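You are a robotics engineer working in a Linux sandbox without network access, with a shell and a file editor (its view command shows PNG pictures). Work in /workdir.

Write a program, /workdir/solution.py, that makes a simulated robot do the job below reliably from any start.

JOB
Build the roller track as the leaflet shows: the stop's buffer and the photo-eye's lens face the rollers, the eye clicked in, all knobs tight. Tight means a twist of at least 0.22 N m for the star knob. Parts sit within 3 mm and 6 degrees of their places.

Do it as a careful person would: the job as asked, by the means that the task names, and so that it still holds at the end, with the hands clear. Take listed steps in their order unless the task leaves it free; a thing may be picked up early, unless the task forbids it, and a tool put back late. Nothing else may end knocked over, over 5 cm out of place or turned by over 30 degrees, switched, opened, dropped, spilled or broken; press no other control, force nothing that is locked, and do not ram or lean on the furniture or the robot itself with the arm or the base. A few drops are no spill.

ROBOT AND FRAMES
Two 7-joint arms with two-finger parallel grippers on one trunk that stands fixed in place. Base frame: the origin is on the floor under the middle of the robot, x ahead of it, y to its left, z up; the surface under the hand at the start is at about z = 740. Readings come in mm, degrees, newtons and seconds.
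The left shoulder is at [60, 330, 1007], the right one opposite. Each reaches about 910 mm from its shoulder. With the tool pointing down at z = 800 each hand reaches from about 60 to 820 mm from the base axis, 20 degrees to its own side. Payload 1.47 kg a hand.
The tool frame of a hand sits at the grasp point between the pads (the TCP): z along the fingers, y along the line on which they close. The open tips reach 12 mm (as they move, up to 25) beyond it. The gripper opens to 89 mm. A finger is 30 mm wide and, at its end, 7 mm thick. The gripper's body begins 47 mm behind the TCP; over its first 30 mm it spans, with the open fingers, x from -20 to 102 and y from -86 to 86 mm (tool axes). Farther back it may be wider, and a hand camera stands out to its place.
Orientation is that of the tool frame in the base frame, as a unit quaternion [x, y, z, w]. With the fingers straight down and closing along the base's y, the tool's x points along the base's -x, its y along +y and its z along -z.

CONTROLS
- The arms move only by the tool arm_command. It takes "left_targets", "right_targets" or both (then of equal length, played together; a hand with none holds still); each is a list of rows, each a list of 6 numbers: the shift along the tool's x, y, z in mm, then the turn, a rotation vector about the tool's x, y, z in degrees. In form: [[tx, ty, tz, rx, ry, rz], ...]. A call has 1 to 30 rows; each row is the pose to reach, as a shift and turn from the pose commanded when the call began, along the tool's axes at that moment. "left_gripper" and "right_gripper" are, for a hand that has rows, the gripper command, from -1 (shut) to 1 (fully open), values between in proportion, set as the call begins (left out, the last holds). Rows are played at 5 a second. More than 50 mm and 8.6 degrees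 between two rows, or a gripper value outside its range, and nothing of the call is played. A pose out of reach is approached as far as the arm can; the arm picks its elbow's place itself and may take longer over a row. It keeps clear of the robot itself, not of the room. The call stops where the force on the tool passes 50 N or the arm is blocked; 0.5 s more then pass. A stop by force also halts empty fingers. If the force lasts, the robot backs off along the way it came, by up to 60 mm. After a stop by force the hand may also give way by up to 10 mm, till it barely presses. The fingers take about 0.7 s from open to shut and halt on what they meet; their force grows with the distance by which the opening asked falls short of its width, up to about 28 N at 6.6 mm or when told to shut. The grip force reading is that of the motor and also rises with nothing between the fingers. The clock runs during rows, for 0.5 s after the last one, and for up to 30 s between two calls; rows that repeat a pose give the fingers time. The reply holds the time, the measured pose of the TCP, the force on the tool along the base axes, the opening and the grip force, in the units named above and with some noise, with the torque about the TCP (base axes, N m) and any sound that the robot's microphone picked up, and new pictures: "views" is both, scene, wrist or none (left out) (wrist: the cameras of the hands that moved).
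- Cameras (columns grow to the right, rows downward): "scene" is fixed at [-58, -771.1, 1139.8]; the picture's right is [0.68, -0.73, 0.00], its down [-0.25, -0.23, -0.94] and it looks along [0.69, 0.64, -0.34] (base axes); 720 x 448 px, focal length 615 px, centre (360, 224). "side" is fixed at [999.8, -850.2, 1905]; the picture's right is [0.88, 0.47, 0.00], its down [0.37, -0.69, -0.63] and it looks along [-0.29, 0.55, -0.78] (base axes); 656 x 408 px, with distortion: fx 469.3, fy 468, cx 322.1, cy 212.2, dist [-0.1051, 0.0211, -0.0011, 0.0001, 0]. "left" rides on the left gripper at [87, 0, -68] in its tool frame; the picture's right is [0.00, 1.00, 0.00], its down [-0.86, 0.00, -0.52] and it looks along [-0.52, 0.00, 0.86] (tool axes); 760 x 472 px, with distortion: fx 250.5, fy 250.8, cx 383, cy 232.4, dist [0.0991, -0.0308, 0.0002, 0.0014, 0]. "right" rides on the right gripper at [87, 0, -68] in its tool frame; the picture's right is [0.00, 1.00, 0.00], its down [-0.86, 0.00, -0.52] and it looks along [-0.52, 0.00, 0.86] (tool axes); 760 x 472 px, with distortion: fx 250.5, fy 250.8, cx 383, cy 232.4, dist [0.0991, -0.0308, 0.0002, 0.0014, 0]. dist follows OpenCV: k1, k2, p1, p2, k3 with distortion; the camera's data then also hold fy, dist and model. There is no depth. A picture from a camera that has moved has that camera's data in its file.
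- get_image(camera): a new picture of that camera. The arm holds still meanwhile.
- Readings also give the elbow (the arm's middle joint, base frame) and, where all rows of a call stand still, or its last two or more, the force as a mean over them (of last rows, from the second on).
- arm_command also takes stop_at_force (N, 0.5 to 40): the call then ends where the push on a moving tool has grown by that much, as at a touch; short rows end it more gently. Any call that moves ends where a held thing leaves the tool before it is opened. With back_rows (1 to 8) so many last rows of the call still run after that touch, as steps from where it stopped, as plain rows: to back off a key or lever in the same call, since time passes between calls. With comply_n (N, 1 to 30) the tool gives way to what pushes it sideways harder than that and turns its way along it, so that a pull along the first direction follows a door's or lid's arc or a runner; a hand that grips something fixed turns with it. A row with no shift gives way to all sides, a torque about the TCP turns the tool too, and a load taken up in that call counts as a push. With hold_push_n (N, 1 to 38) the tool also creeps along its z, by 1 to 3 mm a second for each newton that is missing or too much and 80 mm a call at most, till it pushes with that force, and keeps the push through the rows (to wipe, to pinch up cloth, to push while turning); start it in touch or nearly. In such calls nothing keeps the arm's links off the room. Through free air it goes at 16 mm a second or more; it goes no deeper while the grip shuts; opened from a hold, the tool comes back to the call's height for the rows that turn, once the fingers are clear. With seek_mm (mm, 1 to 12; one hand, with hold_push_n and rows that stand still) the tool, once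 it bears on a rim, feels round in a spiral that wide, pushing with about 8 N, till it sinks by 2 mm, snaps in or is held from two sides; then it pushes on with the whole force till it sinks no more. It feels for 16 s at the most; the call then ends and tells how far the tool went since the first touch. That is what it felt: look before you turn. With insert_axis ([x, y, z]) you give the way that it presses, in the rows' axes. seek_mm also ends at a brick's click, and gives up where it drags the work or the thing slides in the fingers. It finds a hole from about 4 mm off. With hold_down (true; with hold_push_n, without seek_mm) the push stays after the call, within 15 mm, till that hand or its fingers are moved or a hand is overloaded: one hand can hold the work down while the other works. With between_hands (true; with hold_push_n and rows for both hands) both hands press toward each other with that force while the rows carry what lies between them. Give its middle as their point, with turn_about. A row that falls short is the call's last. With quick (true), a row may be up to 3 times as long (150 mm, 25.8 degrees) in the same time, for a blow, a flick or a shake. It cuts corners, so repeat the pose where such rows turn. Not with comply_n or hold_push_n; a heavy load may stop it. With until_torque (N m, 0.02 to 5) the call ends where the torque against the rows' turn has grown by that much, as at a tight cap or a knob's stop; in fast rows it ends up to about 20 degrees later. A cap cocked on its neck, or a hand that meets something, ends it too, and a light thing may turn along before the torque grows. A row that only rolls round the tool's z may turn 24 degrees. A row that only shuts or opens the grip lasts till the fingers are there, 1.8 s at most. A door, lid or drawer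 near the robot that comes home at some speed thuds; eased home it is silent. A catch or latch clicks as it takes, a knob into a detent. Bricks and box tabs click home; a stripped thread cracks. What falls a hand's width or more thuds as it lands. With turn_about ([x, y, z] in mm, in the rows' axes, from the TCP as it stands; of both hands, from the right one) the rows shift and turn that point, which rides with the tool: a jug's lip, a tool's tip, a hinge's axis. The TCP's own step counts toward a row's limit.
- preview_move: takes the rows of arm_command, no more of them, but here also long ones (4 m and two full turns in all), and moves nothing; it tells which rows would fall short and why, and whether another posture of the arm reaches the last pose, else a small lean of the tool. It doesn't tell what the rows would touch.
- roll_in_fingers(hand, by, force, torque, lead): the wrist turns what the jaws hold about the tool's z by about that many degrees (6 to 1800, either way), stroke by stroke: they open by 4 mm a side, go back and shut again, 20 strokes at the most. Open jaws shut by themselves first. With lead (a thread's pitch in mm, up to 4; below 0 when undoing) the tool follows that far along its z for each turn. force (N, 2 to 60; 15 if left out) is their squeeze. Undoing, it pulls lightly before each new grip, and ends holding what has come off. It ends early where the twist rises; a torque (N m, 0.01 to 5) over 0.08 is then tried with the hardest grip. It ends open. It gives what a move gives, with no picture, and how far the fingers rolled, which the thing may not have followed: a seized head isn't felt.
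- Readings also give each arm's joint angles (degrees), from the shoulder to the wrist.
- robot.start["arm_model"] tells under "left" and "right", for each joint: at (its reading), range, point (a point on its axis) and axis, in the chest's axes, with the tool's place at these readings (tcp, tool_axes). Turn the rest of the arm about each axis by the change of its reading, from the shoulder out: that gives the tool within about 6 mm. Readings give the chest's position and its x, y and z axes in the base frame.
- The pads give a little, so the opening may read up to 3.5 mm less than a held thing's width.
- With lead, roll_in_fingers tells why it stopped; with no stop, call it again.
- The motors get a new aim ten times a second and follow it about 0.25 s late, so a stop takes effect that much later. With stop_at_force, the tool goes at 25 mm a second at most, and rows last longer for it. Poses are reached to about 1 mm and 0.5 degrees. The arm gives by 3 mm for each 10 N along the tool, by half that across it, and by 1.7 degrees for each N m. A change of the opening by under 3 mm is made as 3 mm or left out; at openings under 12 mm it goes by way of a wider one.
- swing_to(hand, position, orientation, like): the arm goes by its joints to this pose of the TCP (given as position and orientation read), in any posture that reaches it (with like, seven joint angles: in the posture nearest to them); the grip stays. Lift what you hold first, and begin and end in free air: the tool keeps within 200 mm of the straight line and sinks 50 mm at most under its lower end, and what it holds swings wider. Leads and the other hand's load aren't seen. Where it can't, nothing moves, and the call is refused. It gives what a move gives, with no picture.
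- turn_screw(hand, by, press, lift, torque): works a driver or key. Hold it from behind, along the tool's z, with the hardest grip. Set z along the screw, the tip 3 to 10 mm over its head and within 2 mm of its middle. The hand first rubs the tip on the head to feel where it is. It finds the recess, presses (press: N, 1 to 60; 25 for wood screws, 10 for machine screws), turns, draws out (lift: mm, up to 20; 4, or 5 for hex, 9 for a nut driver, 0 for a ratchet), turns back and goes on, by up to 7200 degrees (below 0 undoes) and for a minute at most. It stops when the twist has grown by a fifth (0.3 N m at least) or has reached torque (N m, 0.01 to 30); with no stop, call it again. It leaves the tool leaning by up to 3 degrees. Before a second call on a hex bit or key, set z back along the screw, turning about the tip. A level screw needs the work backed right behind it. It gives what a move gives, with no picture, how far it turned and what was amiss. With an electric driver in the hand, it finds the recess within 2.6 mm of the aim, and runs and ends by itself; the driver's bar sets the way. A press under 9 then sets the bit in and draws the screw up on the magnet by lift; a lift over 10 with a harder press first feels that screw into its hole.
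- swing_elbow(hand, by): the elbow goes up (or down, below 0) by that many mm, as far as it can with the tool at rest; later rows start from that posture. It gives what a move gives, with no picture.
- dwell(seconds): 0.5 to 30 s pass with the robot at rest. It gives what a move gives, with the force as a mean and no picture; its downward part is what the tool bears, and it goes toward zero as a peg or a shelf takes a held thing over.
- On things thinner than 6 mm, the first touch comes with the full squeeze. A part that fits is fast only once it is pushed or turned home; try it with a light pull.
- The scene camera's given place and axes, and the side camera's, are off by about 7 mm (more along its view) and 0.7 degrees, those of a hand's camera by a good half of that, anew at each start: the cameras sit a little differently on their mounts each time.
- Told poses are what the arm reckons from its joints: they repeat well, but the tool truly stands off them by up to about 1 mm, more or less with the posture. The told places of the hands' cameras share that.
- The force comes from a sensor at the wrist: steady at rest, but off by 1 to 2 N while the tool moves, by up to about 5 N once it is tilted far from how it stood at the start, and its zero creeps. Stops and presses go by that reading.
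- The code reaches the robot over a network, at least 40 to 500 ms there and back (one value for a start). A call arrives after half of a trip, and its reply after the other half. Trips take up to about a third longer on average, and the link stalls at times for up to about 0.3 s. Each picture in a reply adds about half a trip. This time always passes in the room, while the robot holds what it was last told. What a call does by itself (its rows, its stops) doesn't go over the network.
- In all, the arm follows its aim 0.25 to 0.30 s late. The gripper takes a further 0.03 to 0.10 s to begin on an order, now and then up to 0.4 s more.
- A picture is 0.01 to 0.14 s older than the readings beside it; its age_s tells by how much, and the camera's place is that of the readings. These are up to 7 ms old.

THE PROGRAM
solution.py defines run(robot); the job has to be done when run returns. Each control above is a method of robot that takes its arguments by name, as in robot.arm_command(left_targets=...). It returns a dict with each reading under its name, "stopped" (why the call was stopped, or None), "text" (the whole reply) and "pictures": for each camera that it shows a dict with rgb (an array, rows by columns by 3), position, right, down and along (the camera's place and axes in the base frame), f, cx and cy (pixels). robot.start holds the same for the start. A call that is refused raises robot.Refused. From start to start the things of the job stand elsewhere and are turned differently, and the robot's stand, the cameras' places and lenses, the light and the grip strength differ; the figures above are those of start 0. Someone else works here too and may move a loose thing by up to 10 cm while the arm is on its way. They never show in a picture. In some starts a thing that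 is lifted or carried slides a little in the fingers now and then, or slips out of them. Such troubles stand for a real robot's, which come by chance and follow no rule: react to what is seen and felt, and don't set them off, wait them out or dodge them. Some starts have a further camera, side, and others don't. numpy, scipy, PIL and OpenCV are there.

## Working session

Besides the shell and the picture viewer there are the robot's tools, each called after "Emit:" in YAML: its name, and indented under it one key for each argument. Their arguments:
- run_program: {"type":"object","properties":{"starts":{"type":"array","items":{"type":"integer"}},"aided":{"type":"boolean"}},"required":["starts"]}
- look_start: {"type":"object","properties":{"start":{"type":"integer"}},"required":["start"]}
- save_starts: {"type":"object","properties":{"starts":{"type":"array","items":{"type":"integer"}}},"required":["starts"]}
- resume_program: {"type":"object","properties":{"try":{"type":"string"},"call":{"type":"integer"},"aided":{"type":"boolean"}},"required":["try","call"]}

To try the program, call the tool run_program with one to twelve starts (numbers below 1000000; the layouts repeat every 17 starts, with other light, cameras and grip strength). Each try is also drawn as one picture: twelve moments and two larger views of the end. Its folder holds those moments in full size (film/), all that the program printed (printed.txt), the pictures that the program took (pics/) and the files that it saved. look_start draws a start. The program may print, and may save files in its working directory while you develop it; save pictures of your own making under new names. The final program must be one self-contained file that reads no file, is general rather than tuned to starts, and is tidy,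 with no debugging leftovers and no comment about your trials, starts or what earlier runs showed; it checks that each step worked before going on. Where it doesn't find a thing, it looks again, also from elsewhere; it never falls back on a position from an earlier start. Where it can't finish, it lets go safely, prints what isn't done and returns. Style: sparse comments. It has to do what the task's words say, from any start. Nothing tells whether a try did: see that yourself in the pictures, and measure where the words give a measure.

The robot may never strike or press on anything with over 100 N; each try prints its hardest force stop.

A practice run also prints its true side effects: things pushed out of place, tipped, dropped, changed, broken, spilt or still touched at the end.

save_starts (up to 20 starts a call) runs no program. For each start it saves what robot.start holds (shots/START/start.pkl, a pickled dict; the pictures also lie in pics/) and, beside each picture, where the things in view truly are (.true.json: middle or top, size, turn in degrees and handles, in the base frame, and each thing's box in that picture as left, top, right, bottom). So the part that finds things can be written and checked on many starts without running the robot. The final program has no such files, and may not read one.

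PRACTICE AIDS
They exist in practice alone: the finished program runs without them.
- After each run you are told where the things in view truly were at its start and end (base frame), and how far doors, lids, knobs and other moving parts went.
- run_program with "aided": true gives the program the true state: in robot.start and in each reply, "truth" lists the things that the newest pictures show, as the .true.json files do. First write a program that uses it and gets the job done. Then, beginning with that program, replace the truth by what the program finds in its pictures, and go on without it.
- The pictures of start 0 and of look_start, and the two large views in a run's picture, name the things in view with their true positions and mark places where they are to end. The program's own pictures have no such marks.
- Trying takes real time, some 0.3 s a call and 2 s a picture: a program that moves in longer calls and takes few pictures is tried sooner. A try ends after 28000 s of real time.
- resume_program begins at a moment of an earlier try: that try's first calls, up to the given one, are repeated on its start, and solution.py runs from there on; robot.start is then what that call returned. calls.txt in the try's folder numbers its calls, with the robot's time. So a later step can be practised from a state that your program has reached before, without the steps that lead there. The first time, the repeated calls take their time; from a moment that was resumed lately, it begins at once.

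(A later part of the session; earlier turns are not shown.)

```bash
cd /workdir && cat src/d*.py src/e*.py
```

```text
# ---------------------------------------------------------------- arms

UPPER_ARM, FOREARM, WRIST = (293.0, 52.5), (342.5, 77.5), (247.0, 76.0)
FULL_OPEN = 88.7


class Arm:
    def __init__(self, robot, name):
        self.robot, self.name = robot, name
        self.side = 1 if name == "left" else -1
        self.signs = np.array([-self.side, 1] * 3 + [-self.side])
        self.shoulder = np.add(robot.start["chest position"], robot.start["arm_model"][name]["point"][0])
        self.mount, self.bench_tone = np.eye(4), np.array([0.31, -0.03, 4.7])
        self.read(robot.start)
        self.aim, self.readings, self.opening, self.idle_force = self.pose, 1, FULL_OPEN, self.force
        self.load, self.held, self.load_width, self.clicked = None, None, 0.0, False

    def read(self, reply):
        self.reply = reply
        self.pose = shift(reply[self.name + "_position"])
        self.pose[:3, :3] = Rotation.from_quat(reply[self.name + "_orientation"]).as_matrix()
        self.joints = np.array(reply[self.name + "_joint angles"]) * self.signs
        self.width = reply[self.name + "_gripper_width"]
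        self.force = np.array(reply.get(self.name + "_mean force", reply[self.name + "_force"]), float)
        self.torque = np.array(reply[self.name + "_wrist_torque"], float)

    def solve(self, poses):
        """Joint angles with the arm in the plane of the tool's axis, and the reach that is left."""
        axis = poses[..., :3, 2]
        flange = poses[..., :3, 3] - WRIST[0] * axis - self.shoulder
        out = unit(flange - dot(flange, axis)[..., None] * axis)
        wrist = flange - WRIST[1] * out
        upper, fore = np.hypot(*UPPER_ARM), np.hypot(*FOREARM)
        span = np.clip(norm(wrist), 100, upper + fore - 0.1)
        back = np.degrees(np.arccos((upper ** 2 + span ** 2 - fore ** 2) / (2 * upper * span))
                          + np.arctan2(UPPER_ARM[1], UPPER_ARM[0]))
        ahead = np.degrees(np.arccos((fore ** 2 + span ** 2 - upper ** 2) / (2 * fore * span))
                           + np.arctan2(FOREARM[1], FOREARM[0]))
        pitch = np.degrees(np.arctan2(norm(wrist[..., :2]), wrist[..., 2]))
        bend = np.degrees(np.arctan2(dot(wrist, out), dot(wrist, axis)))
        joints = [bearing(wrist), pitch - back, 0 * span, back + ahead, 0 * span, bend - ahead,
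                  angle_about(axis, out, poses[..., :3, 0])]
        return np.stack(joints, axis=-1), upper + fore - norm(wrist)

    def strain(self, poses):
        """How awkward the poses are for the arm; infinite where it cannot take them."""
        joints, spare = self.solve(poses)
        across = np.cross(Z, unit((poses[..., :3, 3] - self.shoulder) * [1, 1, 0]))
        sideways, roll = np.abs(dot(poses[..., :3, 2], across)), np.abs(joints[..., 6])
        fine = (spare > 4) & (joints[..., 3] < 168) & (sideways < 0.7) & (roll < 150)
        fine &= poses[..., 1, 3] * self.side > -230
        cost = (np.maximum(30 - spare, 0) / 12) ** 2 + (roll / 125) ** 4 + (sideways / 0.4) ** 2
        return np.where(fine, cost + (np.maximum(20 - joints[..., 5], 0) / 30) ** 2, np.inf)

    def in_reach(self, pose):
        """The pose, drawn toward the shoulder as far as needed."""
        inward = unit((self.shoulder - pose[:3, 3]) * [1, 1, 0])
        while self.solve(pose)[1] < 4 and dot(self.shoulder - pose[:3, 3], inward) > 300:
            pose = shift(3 * inward) @ pose
        return pose

    def send(self, rows, **options):
        options[self.name + "_gripper"] = float(np.clip(2 * self.opening / FULL_OPEN - 1, -1, 1))
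        options[self.name + "_targets"] = np.round(rows, 3).tolist()
        self.read(self.robot.arm_command(**options))
        self.clicked |= "snap" in self.reply["text"] or "click" in self.reply["text"]
        for l in self.reply["text"].split("\n"):  # dev
            if "heard" in l or "out of reach" in l or "clear" in l: log("  text", l[:150])  # dev
        return self.reply["stopped"]

    def expect(self, pose=None):
        """Keeps track of the commanded pose, which stops and short reaches reset unseen."""
        if pose is None or "out of reach" in self.reply["text"] and norm((pose - self.pose)[:3, 3]) > 2:
            self.aim, self.readings = self.pose, 1
        elif norm(self.force - self.idle_force) > 4:
            self.aim = pose
        else:
            self.readings = min(self.readings + 1, 6) if norm((pose - self.pose)[:3, 3]) < 2.5 else 1
            self.aim = blend(pose, self.pose, 1 / self.readings)

    def follow(self, poses, **options):
        """Plays the poses as rows; tells whether all were played."""
        for first in range(0, len(poses), 30):
            batch = poses[first:first + 30]
            steps = [inv(self.aim) @ pose for pose in batch]
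            if self.send([np.r_[step[:3, 3], rotvec_of(step)] for step in steps], **options):
                self.expect()
                log("  stop", self.name, self.reply["stopped"][:110], self.pose[:3, 3], self.force)  # dev
                return False
            self.expect(batch[-1])
        return True

    def line(self, start, goal, step):
        count = int(max(norm((goal - start)[:3, 3]) / step, norm(rotvec_of(inv(start) @ goal)) / 8)) + 1
        return [blend(start, goal, (i + 1) / count) for i in range(count)]

    def move(self, goal, step=40, rest=1, **options):
        return self.follow(self.line(self.aim, goal, step) + [goal] * rest, **options)

    def confirm(self, goal, tolerance):
        if norm((goal - self.pose)[:3, 3]) > tolerance:
            raise Setback("the hand did not get there")

    def grip(self, opening, rows=2):
        self.opening = opening
        self.follow([self.aim] * rows)

    def lower(self, goal, force, slow_at=()):
        """Goes down until it meets that force, slowly near the given heights over the goal."""
        start, poses = self.aim, []
        total = height = max(norm((goal - start)[:3, 3]), 0.1)
        while height > 0:
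            height -= 1.5 if any(-3 < height - h < 6 for h in slow_at) else 4.5
            poses.append(blend(goal, start, max(height, 0) / total))
        free = self.follow(poses, stop_at_force=force)
        if free and norm((self.aim - self.pose)[:3, 3]) > 2:
            self.ease()
        return free

    def ease(self):
        """Takes back the push with which the hand bears on something."""
        self.move(self.pose, 5)

    def look(self):
        self.follow([self.aim], views="wrist")
        self.idle_force = self.force
        snapshot("look")  # dev
        return View(self, self.reply["pictures"][self.name])

    def sweep(self, start, goal):
        """A straight way that turns the hand the way round that its last joint allows."""
        (lean0, yaw0), (lean1, yaw1) = lean_and_yaw(start), lean_and_yaw(goal)
        here, there = self.solve(np.array([start, goal]))[0]
        expected = (there - here) @ [1, 0, 0, 0, 0, 0, -1]
        yaw = expected + wrap(yaw1 - yaw0 - expected)
        travel = (goal - start)[:3, 3]
        count = int(max(norm(travel) / 38, (abs(yaw) + norm(lean1 - lean0)) / 8)) + 1
        return [shift(start[:3, 3] + travel * s) @ turn(lean0 + (lean1 - lean0) * s)
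                @ turn(Z * (yaw0 + yaw * s)) @ DOWN for s in np.linspace(0, 1, count + 1)[1:]]

    def swing(self, goal):
        """Goes to a pose in free air and takes the elbow-up posture there."""
        try:
            self.read(self.robot.swing_to(
                hand=self.name, position=goal[:3, 3].tolist(),
                orientation=Rotation.from_matrix(goal[:3, :3]).as_quat().tolist(),
                like=(self.solve(goal)[0] * self.signs).tolist()))
        except self.robot.Refused as refusal:
            log("  swing refused", refusal)  # dev
            return False
        self.expect()
        return True

    def raise_elbow(self):
        """Rows let the elbow drift sideways, which would bring a joint to its end."""
        if abs(self.joints[2]) > 30:
            log("  elbow", self.name, self.joints.round())  # dev
            self.read(self.robot.swing_elbow(hand=self.name, by=300))
            self.expect(self.aim)
        if abs(self.joints[2]) > 65:
            log("  elbow flipped", self.name, self.joints.round())  # dev
            high = self.in_reach(raised(self.aim, max(1040 - self.aim[2, 3], 0)))
            if self.move(high):
                self.swing(high)

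    def home(self):
        return tool_pose([370, 400 * self.side, 1000], 180, 15)


# ---------------------------------------------------------------- room to move

GRID, GRID_CORNER, GRID_SHAPE = 2.0, np.array([0.0, -900.0]), (900, 650)
HAND_BOXES = (((-24, -52, -100), (24, 52, -46)), ((-38, -54, -150), (38, 54, -100)), ((-48, -48, -290), (48, 48, -150)),
              ((-63, -20, -133), (-30, 20, -88)), ((30, -7, -140), (90, 7, -90)), ((70, -17, -104), (112, 17, -62)))
FINGER_STEPS = ((15, 7, 0, 11), (15, 12.5, 11, 38), (14, 21, 38, 50), (14, 33, 50, 62), (8, 50, 62, 95))
LEAST_PLAY, HOVER, REGRASP_COST = 3.5, 60.0, 7.0

Move = namedtuple("Move", "cost body arm grasp source target final")


def skin(low, high, step):
    axes = [np.linspace(a, b, int((abs(b - a) - 0.1) / step) + 2) for a, b in zip(low, high)]
    points = np.array(list(product(*axes)))
    return points[((points == low) | (points == high)).any(1)]


@lru_cache(None)
def hand_points(width, play):
    """Points on the fingers, open by that much on each side of the width, and on the rest of the hand."""
    tip, inner = tip_length(width), width / 2
    steps = [skin((-half, side * inner, tip - high), (half, side * (inner + play + thick), tip - low), 7.6 + low / 7)
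             for half, thick, low, high in FINGER_STEPS for side in (-1, 1)]
    return np.vstack(steps[:4]), np.vstack(steps[4:] + [skin(*box, 17 if box[0][2] > -200 else 32) for box in HAND_BOXES])


class Relief:
    """The heights of the things on the bench, widened by 0, 2, 6 and 12 mm."""

    def __init__(self, bodies):
        self.heights = np.zeros(GRID_SHAPE, np.float32)
        solids = [apply(body.pose, solid) for body in bodies for solid in body.kind.shape.solids]
        for solid in sorted(solids, key=lambda points: points[:, 2].max()):
            paint(self.heights, (solid[:, :2] - GRID_CORNER) / GRID, float(solid[:, 2].max() - BENCH))
        self.layers = cv2.merge([grown(self.heights, radius) for radius in (0, 1, 3, 6)])

    def gaps(self, poses, points):
        """For each pose and widening, the least height of the points over the things."""
        gaps = [np.zeros((0, 4))]
        for first in range(0, len(poses), 300):
            rows = np.float32(shift(-GRID_CORNER, -BENCH) @ poses[first:first + 300])
            x, y, z = (rows[:, i] @ np.float32(np.c_[points, np.ones(len(points))].T) for i in range(3))
            under = cv2.remap(self.layers, x / GRID, y / GRID, cv2.INTER_NEAREST)
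            gaps.append(np.stack([(z - under[..., i]).min(1) for i in range(4)], axis=1))
        return np.vstack(gaps)

    def crowding(self, tools, width, play=LEAST_PLAY):
        """How tight it is for the hand at these poses; infinite where it would touch something."""
        fingers, bulk = (self.gaps(tools, points) for points in hand_points(width, play))
        cost = (fingers < [3, 1.5, 1.5, 1.5]) @ [1, 5, 1.5, 0.3] + (bulk < [0, 0, 3, 10]) @ [0, 0, 6, 1.5]
        return np.where((fingers[:, 0] > 1.5) & (bulk[:, 1] > 2), cost, np.inf)


def grasp_options(arms, kind, pose, relief, rise, most=12):
    """For each arm and grasp of the part at this pose: the cost, and the twin of the pose to use."""
    tools = pose @ kind.twins @ kind.grasps[:, None]
    steep = tools[..., 2, 2] < -0.48
    costs = np.full((len(arms),) + steep.shape, np.inf)
    for arm, cost in zip(arms, costs):
        strain = np.maximum(arm.strain(tools[steep]), arm.strain(raised(tools[steep], rise)))
        cost[steep] = strain + (tools[steep][:, 2, 1] / 0.3) ** 2
        cost[cost > np.sort(cost, axis=1)[:, :most][:, -1:]] = np.inf
    for width in np.unique(kind.widths):
        chosen = np.isfinite(costs).any(0) & (kind.widths == width)[:, None]
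        costs[:, chosen] += relief.crowding(tools[chosen], width)
    return costs.min(2).ravel(), costs.argmin(2).ravel()


def free_places(arms, kind, rests, relief, outline):
    """Poses in which the part can be put down on the bench for a new grasp."""
    blocked = np.ones(GRID_SHAPE, np.uint8)
    paint(blocked, (outline - GRID_CORNER) / GRID, 0)
    from_edge = cv2.distanceTransform(1 - blocked, cv2.DIST_L2, 3) * GRID
    room = cv2.distanceTransform((relief.heights == 0).astype(np.uint8), cv2.DIST_L2, 3) * GRID
    spots = np.array(list(product(range(280, 780, 15), range(-540, 541, 15))), float)
    distances = np.array([norm(spots - arm.shoulder[:2]) for arm in arms])
    merit = (np.minimum(sample(room, (spots - GRID_CORNER) / GRID)[0], 80)
             - 0.15 * np.clip(distances.max(0) - 620, 0, 250) - 0.4 * np.maximum(distances.min(0) - 600, 0))
    spots, places = spots[np.argsort(-merit)], []
    for rest in rests:
        upright = kind.axis is not None and abs(rest[2, :3] @ kind.axis) > 0.99
        for yaw in [0] if upright else range(0, 360, 45):
            footprint = apply(turn(Z * yaw) @ rest, kind.cloud)[:, :2]
            cells = (spots[:, None] + footprint - GRID_CORNER) / GRID
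            free = spots[(sample(room, cells).min(1) > 14) & (sample(from_edge, cells).min(1) > 12)]
            for _ in range(16 if upright else 8):
                if len(free):
                    places.append(shift(free[0], 0) @ turn(Z * yaw) @ rest)
                    free = free[norm(free - free[0]) > 75]
    return places


def plan_move(arms, body, goal, relief, places=(), later=None, skew=0):
    """The first move of the cheapest way to the goal, with new grasps at the given places.

    With the relief of a later time, the part is only put aside for then. With a skew, the
    closing fingers turn it by that angle."""
    kind, count = body.kind, len(body.kind.grasps)
    handling = (kind.costs + body.wariness).ravel() + REGRASP_COST
    skewed = about(body.middle(), turn(Z * skew)) @ body.pose
    start, start_twins = grasp_options(arms, kind, skewed, relief, HOVER)
    ends = [grasp_options(arms, kind, goal, later or relief, kind.entry + 12)]
    ends += [grasp_options(arms, kind, place, later or relief, HOVER, 4) for place in places]
    costs, twins = map(np.array, zip(*ends))
    to_go = np.r_[0, np.full(len(places), np.inf)]
    for _ in range(3):
        to_go[1:] = (costs[1:] + handling + (costs + to_go[:, None]).min(0)).min(1)
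    totals = start + handling + costs + to_go[:, None]
    totals[0] += np.inf if later or skew else 0
    end, choice = np.unravel_index(totals.argmin(), totals.shape)
    return Move(totals[end, choice], body, arms[choice // count], choice % count,
                inv(body.pose) @ skewed @ kind.twins[start_twins[choice]],
                [goal, *places][end] @ kind.twins[twins[end, choice]], end == 0)
```

```bash
cd /workdir && cat -n src/f*.py | sed -n 1,320p
```

```text
     1	# ---------------------------------------------------------------- the job
     2	
     3	FRAME_SLACK = [3, 3, 0.4, 0.06, 0.06, 1.5]
     4	STOP_TORQUE, PROOF_TORQUE, PITCH, KNOB_WIDTH = 0.36, 0.3, 1.25, 37.3
     5	TRIES = 7
     6	SEARCH_OFFSETS = ((0, 0), (0, 0), (0.9, 0), (-0.9, 0), (0, 0.9), (0, -0.9), (1.3, 1.3), (-1.3, -1.3), (1.3, -1.3), (-1.3, 1.3))
     7	
     8	
     9	class Unfinished(Exception):
    10	    """The job cannot be finished."""
    11	
    12	
    13	class Job:
    14	    def __init__(self, robot):
    15	        self.arms = [Arm(robot, name) for name in ("left", "right")]
    16	        self.bodies, self.frame, self.outline = [], None, None
    17	        self.working, self.move, self.step = None, None, 0
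    18	
    19	    def loose(self, kind):
    20	        return [body for body in self.bodies if body.kind is kind and body.seat is None]
    21	
    22	    def missing(self, kind):
    23	        return kind.count - sum(body.kind is kind for body in self.bodies)
    24	
    25	    def relief(self, *without):
    26	        return Relief([body for body in self.bodies if body not in without])
    27	
    28	    # ------------------------------------------------------------ getting about
    29	
    30	    def route(self, arm, goal):
    31	        """A way to the goal that keeps the hand and its load clear of everything."""
    32	        relief = self.relief(arm.load)
    33	        points = np.vstack(hand_points(round(arm.width / 10) * 10, 3))
    34	        if arm.load:
    35	            points = np.vstack([points, apply(arm.held, arm.load.kind.cloud)])
    36	        best, best_gap = None, -np.inf
    37	        for inward, height in product((0, 70, 140, 220), range(800, 1060, 25)):
    38	            corners = []
    39	            for pose in (arm.aim, goal):
    40	                pull = inward * unit((arm.shoulder - pose[:3, 3]) * [1, 1, 0]) * (pose[0, 3] > 560)
    41	                corners.append(arm.in_reach(shift(pull + Z * max(height - pose[2, 3], 0)) @ pose))
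    42	            across = [arm.in_reach(pose) for pose in arm.sweep(*corners)]
    43	            fine = np.array([blend(a, b, s) for a, b in zip(corners[:1] + across, across) for s in (0.3, 0.65, 1)])
    44	            slopes = np.array([blend(a, b, s) for a, b in zip((arm.aim, goal), corners) for s in np.arange(1, 9) / 8])
    45	            floor = relief.gaps(np.array([arm.aim, goal]), points)[:, 0].min()
    46	            gap = min(relief.gaps(fine, points)[:, 3].min() - 12,
    47	                      (fine[:, 2] @ np.c_[points, np.ones(len(points))].T).min() - BENCH - 48,
    48	                      relief.gaps(slopes, points)[:, 0].min() - min(floor, 5) + 1)
    49	            if gap > best_gap:
    50	                best_gap, best = gap, across
    51	                if norm((corners[0] - arm.aim)[:3, 3]) > 2:
    52	                    best = arm.line(arm.aim, corners[0], 35) + corners[:1] + best
    53	                if norm((corners[1] - goal)[:3, 3]) > 2:
    54	                    best = best + corners[1:] + arm.line(corners[1], goal, 25)
    55	            if gap > 0:
    56	                break
    57	        log("  route", arm.name, goal[:3, 3], "inward", inward, "height", height, "gap", best_gap, len(best))  # dev
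    58	        if best_gap < -15:
    59	            raise Setback("no clear way")
    60	        return best + [goal]
    61	
    62	    def travel(self, arm, goal, opening=None):
    63	        if self.working not in (None, arm):
    64	            self.park(self.working)
    65	        self.working = arm
    66	        if opening is not None:
    67	            arm.opening = opening
    68	        arm.raise_elbow()
    69	        arrived = arm.follow(self.route(arm, goal))
    70	        self.check_load(arm)
    71	        if not arrived:
    72	            raise Setback("the hand was stopped on its way")
    73	        arm.confirm(goal, 15)
    74	
    75	    def park(self, arm):
    76	        self.travel(arm, arm.home())
    77	        if abs(arm.joints[2]) > 15:
    78	            arm.swing(arm.home())
    79	
    80	    def check_load(self, arm):
    81	        if arm.load:
    82	            arm.load.pose = arm.pose @ arm.held
    83	            if abs(arm.width - arm.load_width) > 4:
    84	                raise Setback(f"the {arm.load.kind.name} slipped out")
    85	
    86	    # ------------------------------------------------------------ looking
    87	
    88	    def overview(self, arm, extra=False):
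    89	        side = arm.side
    90	        if extra:
    91	            return [tool_pose([260, 480 * side, 930], 180, 5), tool_pose([480, 560 * side, 920], 180 + 30 * side, 25),
    92	                    tool_pose([720, 480 * side, 900], 180, 35), tool_pose([330, 150 * side, 930], 180 - 60 * side, 10)]
    93	        return [tool_pose([500, 400 * side, 950], 180, 25), tool_pose([650, 400 * side, 950], 180, 33),
    94	                tool_pose([470, 130 * side, 960], 180 - 20 * side, 25)]
    95	
    96	    def tour(self, arm, poses):
    97	        views = []
    98	        for pose in poses:
    99	            try:
   100	                self.travel(arm, arm.in_reach(pose), FULL_OPEN)
   101	                views.append(arm.look())
   102	            except Setback:
   103	                continue
   104	        return views
   105	
   106	    def survey(self):
   107	        views = []
   108	        for arm in self.arms:
   109	            arm.swing(arm.home())
   110	            views.append(arm.look())
   111	        for arm in self.arms:
   112	            views += self.tour(arm, self.overview(arm))
   113	            places = hunches(FRAME, FRAME.rests[0], views, colour_masks(FRAME, views, []), WORK_AREA, 1)
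   114	            x, y = places[0][1][:2, 3] if places else (500, 0)
   115	            side = arm.side
   116	            views += self.tour(arm, [tool_pose([x - 40, y + 60 * side, 940], 90 * side, 10),
   117	                                     tool_pose([x - 40, y + 120 * side, 940], -90 * side, 10),
   118	                                     tool_pose([x, y + 40 * side, 930], 180 - 25 * side, 25),
   119	                                     tool_pose([x + 50, y + 100 * side, 915], 180 - 25 * side, 30)])
   120	        self.find_frame(views)
   121	        x, y = self.frame.pose[:2, 3]
   122	        self.bodies += find(LEAFLET, views, self.bodies, 1, (np.array([x + 100, y - 400]), np.array([x + 600, y + 400])))
   123	        self.bodies += find(RACK, views, self.bodies, 1)
   124	        self.outline = bench_outline(views)
   125	        self.find_parts(views)
   126	        for arm in self.arms[::-1]:
   127	            if any(self.missing(kind) for kind in PARTS):
   128	                views += self.tour(arm, self.overview(arm, True))
   129	                self.find_parts(views)
   130	        for body in self.bodies:
   131	            if body.kind in PARTS:
   132	                body.oriented = body.oriented or orient(body, views, self.bodies)
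   133	                refit(body, nearest_views(views, body.middle()) or views, self.bodies, resting_slack(body.kind))
   134	            log("have", body.kind.name, body.middle(), bearing(body.pose[:, 0]))  # dev
   135	
   136	    def find_frame(self, views):
   137	        guesses = [Body(FRAME, place @ guess @ FRAME.rests[0]) for guess in FRAME.guesses
   138	                   for _, place in hunches(FRAME, FRAME.rests[0], views, colour_masks(FRAME, views, []), WORK_AREA, 1)]
   139	        guesses.sort(key=lambda body: -fit(body, views, [], resting_slack(FRAME), (20, 14, 10, 7)))
   140	        for frame in guesses:
   141	            for arm in self.arms:
   142	                arm.mount = np.eye(4)
   143	            for view in views:
   144	                view.place(10)
   145	            score = calibrate(frame, views, [], (14, 10, 7, 4, 2.5, 2))
   146	            log("frame", score, frame.pose[:3, 3], bearing(frame.pose[:, 0]))  # dev
   147	            if score > 0.62:
   148	                self.frame, self.bodies = frame, [frame]
   149	                return
   150	        raise Unfinished("the track frame was not found")
   151	
   152	    def find_parts(self, views):
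   153	        for kind in PARTS:
   154	            if self.missing(kind):
   155	                usual = kind.rests[:2 if kind in (STEEL, RUBBER) else 1]
   156	                self.bodies += find(kind, views, self.bodies, self.missing(kind), rests=usual)
   157	
   158	    def search(self, kind, near=None):
   159	        """Looks for a missing part, first near the given place and then all over the bench."""
   160	        tours = [(arm, self.overview(arm, extra)) for extra in (False, True) for arm in self.arms]
   161	        if near is not None:
   162	            arm = min(self.arms, key=lambda arm: norm(arm.shoulder - near))
   163	            ahead = bearing(near - arm.shoulder)
   164	            tours.insert(0, (arm, [shift(near[:2], 0) @ turn(Z * ahead) @ tool_pose([-70, -1.5 * yaw, 920], 180 + yaw, 22)
   165	                                   for yaw in (-45, 45)]))
   166	        views, wanted = [], self.missing(kind)
   167	        for arm, poses in tours:
   168	            views += self.tour(arm, poses)
   169	            found = find(kind, views, self.bodies, wanted)
   170	            self.bodies += found
   171	            log("search", kind.name, [body.middle() for body in found])  # dev
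   172	            if found:
   173	                return
   174	
   175	    def place_frame(self, pose):
   176	        self.frame.pose = levelled(pose)
   177	        for body in self.bodies:
   178	            if body.seat is not None:
   179	                body.pose = self.frame.pose @ body.seat
   180	
   181	    def find_frame_again(self):
   182	        x, y = self.frame.pose[:2, 3]
   183	        views = self.tour(self.working, [tool_pose([x - 60, y + 60 * self.working.side, 980], 180 + yaw, 20)
   184	                                         for yaw in (-40, 0, 40)])
   185	        before, trials = self.frame.pose, []
   186	        area = (before[:2, 3] - 330, before[:2, 3] + 330)
   187	        places = hunches(FRAME, FRAME.rests[0], views, colour_masks(FRAME, views, []), area, 1)
   188	        for pose in [before] + [place @ guess @ FRAME.rests[0] for _, place in places for guess in FRAME.guesses]:
   189	            for reaches in ((20, 14), (10, 7), (4, 2.5, 2)):
   190	                self.place_frame(pose)
   191	                score, pose = fit(self.frame, views, self.bodies, resting_slack(), reaches), self.frame.pose
   192	            trials.append((score, pose))
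   193	        score, pose = max(trials, key=lambda trial: trial[0])
   194	        log("frame again", score, (inv(before) @ pose)[:3, 3], rotvec_of(inv(before) @ pose))  # dev
   195	        self.place_frame(pose if score > 0.5 else before)
   196	
   197	    def track_frame(self, view):
   198	        """Refines the frame's place, and gives it as this view shows it."""
   199	        before = self.frame.pose
   200	        score = fit(self.frame, [view], self.bodies, FRAME_SLACK, (8, 4, 2.5, 2))
   201	        log("  frame", score, (inv(before) @ self.frame.pose)[:3, 3], rotvec_of(inv(before) @ self.frame.pose))  # dev
   202	        if score < 0.45:
   203	            self.frame.pose = before
   204	            self.find_frame_again()
   205	            raise Setback("the frame was not where it had been")
   206	        seen = self.frame.pose
   207	        self.place_frame(seen)
   208	        return seen
   209	
   210	    def measure_load(self, arm, view):
   211	        """Finds how the part sits between the fingers."""
   212	        body, nominal = arm.load, arm.pose @ arm.held
   213	        closing = np.abs(arm.held[1, :3]).round()
   214	        sigma = np.r_[4 - 3.6 * closing, 0.4 + 6 * closing + 12 * Z * (body.kind is KNOB)]
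   215	        body.pose = nominal
   216	        score = refit(body, [view], [], sigma / 4, nominal[:3, :3], (5, 3, 2, 2))
   217	        unmoved, body.pose = body.pose, nominal
   218	        loose = refit(body, [view], [], sigma, nominal[:3, :3], (16, 10, 6, 4, 2.5, 2))
   219	        log("  load scores", score, loose, (inv(unmoved) @ body.pose)[:3, 3], rotvec_of(inv(unmoved) @ body.pose))  # dev
   220	        if loose < score + 0.06:
   221	            body.pose = unmoved
   222	        score = max(score, loose)
   223	        change = inv(arm.pose) @ body.pose @ inv(arm.held)
   224	        log("  load", score, apply(change, apply(arm.held, body.kind.middle)) - apply(arm.held, body.kind.middle), rotvec_of(change))  # dev
   225	        if score < 0.3:
   226	            body.pose = nominal
   227	        arm.held = inv(arm.pose) @ body.pose
   228	
   229	    def identify_eye(self, eye):
   230	        """Looks at the photo-eye from its corners until its lens and top are known."""
   231	        views = []
   232	        for yaw in bearing(eye.pose[:, 1]) + np.array([45, 225, 135, 315, 0, 180, 90, 270]):
   233	            options = [(arm, shift(eye.middle()) @ turn(Z * yaw) @ tool_pose([back, 0, height], 0, lean))
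   234	                       for arm in self.arms for back, height, lean in
   235	                       ((0, 70, 0), (0, 70, -15), (30, 90, 0), (-60, 90, -15), (-170, 80, 60))]
   236	            costs = [arm.strain(pose) + self.relief().crowding(pose[None], FULL_OPEN, 10)[0] for arm, pose in options]
   237	            if np.isfinite(min(costs)):
   238	                arm, pose = options[np.argmin(costs)]
   239	                views += self.tour(arm, [pose])
   240	                if refit(eye, views, self.bodies, resting_slack(EYE)) < 0.4:
   241	                    self.lose(eye)
   242	                if orient_eye(eye, views, self.bodies):
   243	                    break
   244	        eye.oriented = True
   245	
   246	    def lose(self, body):
   247	        self.bodies.remove(body)
   248	        self.search(body.kind, body.middle())
   249	        raise Setback(f"the {body.kind.name} was not where it had been")
   250	
   251	    # ------------------------------------------------------------ handling
   252	
   253	    def widest_play(self, body, tool, width):
   254	        relief = self.relief(body)
   255	        for play in (14, 9, 6):
   256	            if relief.crowding(tool[None], width, play)[0] <= relief.crowding(tool[None], width)[0] + 0.5 < np.inf:
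   257	                return play
   258	        return LEAST_PLAY
   259	
   260	    def pick(self, move):
   261	        arm, body, kind = move.arm, move.body, move.body.kind
   262	        grasp, width = kind.grasps[move.grasp], kind.widths[move.grasp]
   263	        self.move = move
   264	        self.travel(arm, raised(body.pose @ move.source @ grasp, HOVER), FULL_OPEN)
   265	        before = body.pose
   266	        score = refit(body, [arm.look()], self.bodies, resting_slack())
   267	        log("  seen", kind.name, score, body.middle() - apply(before, kind.middle), rotvec_of(body.pose @ inv(before)))  # dev
   268	        if score < 0.42:
   269	            self.lose(body)
   270	        tool = body.pose @ move.source @ grasp
   271	        arm.opening = width + 2 * self.widest_play(body, tool, width)
   272	        arm.move(raised(tool, 40), rest=2)
   273	        if not arm.lower(tool, 7):
   274	            raise Setback("the fingers met something")
   275	        arm.confirm(tool, 3.5)
   276	        arm.grip(0, 3)
   277	        log("  gripped", arm.width, (arm.pose - tool)[:3, 3], arm.force)  # dev
   278	        if abs(arm.width - width + 1) > 3:
   279	            raise Setback(f"the fingers missed the {kind.name}")
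   280	        arm.load, arm.held, arm.load_width = body, inv(grasp), width
   281	        on_frame = apply(body.pose, kind.cloud)[:, 2].min() > BENCH + 20
   282	        arm.lower(raised(arm.aim, kind.entry + 10), 25) if on_frame else arm.move(raised(arm.aim, 15), 8, 0)
   283	
   284	    def let_go(self, arm):
   285	        body = arm.load
   286	        body.pose = arm.pose @ arm.held
   287	        arm.load = None
   288	        arm.grip(arm.load_width + 2 * min(6, self.widest_play(body, arm.pose, arm.load_width)))
   289	        arm.move(arm.in_reach(raised(arm.aim, 45)), 15, 0)
   290	
   291	    def put_down(self, arm, place):
   292	        self.travel(arm, raised(place @ inv(arm.held), HOVER))
   293	        self.measure_load(arm, arm.look())
   294	        tool = place @ inv(arm.held)
   295	        arm.move(raised(tool, 45))
   296	        arm.lower(raised(tool, -10), 4, (10,))
   297	        self.check_load(arm)
   298	        log("  put down", (arm.pose - tool)[:3, 3], arm.force)  # dev
   299	        if arm.pose[2, 3] - tool[2, 3] > 8:
   300	            raise Setback("the place is not free")
   301	        body = arm.load
   302	        self.let_go(arm)
   303	        body.pose = shift(body.middle()[:2] - apply(place, body.kind.middle)[:2], 0) @ place
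   304	
   305	    def set_aside(self, arm):
   306	        """Puts the load on a free place that the present grasp allows."""
   307	        body = arm.load
   308	        relief = self.relief(body)
   309	        places = np.array([place @ twin for place in self.staging_places(body, relief, True) for twin in body.kind.twins])
   310	        tools = places @ inv(arm.held)
   311	        costs = np.maximum(arm.strain(tools), arm.strain(raised(tools, HOVER))) + (tools[:, 2, 1] / 0.15) ** 2
   312	        costs += 6 * (1 + tools[:, 2, 2]) + 3 * (places[:, 2, 2] < 0.9) + (norm(tools[:, :2, 3] - arm.pose[:2, 3]) < 30) * 9
   313	        best = np.argsort(costs)[:150]
   314	        costs = costs[best] + relief.crowding(tools[best], arm.load_width)
   315	        if not np.isfinite(costs.min()):
   316	            raise Setback(f"there is no place for the {body.kind.name}")
   317	        self.put_down(arm, places[best[costs.argmin()]])
   318	
   319	    def line_up(self, arm, seat):
   320	        """Brings the load over its seat; gives the tool's pose for seating it."""
```

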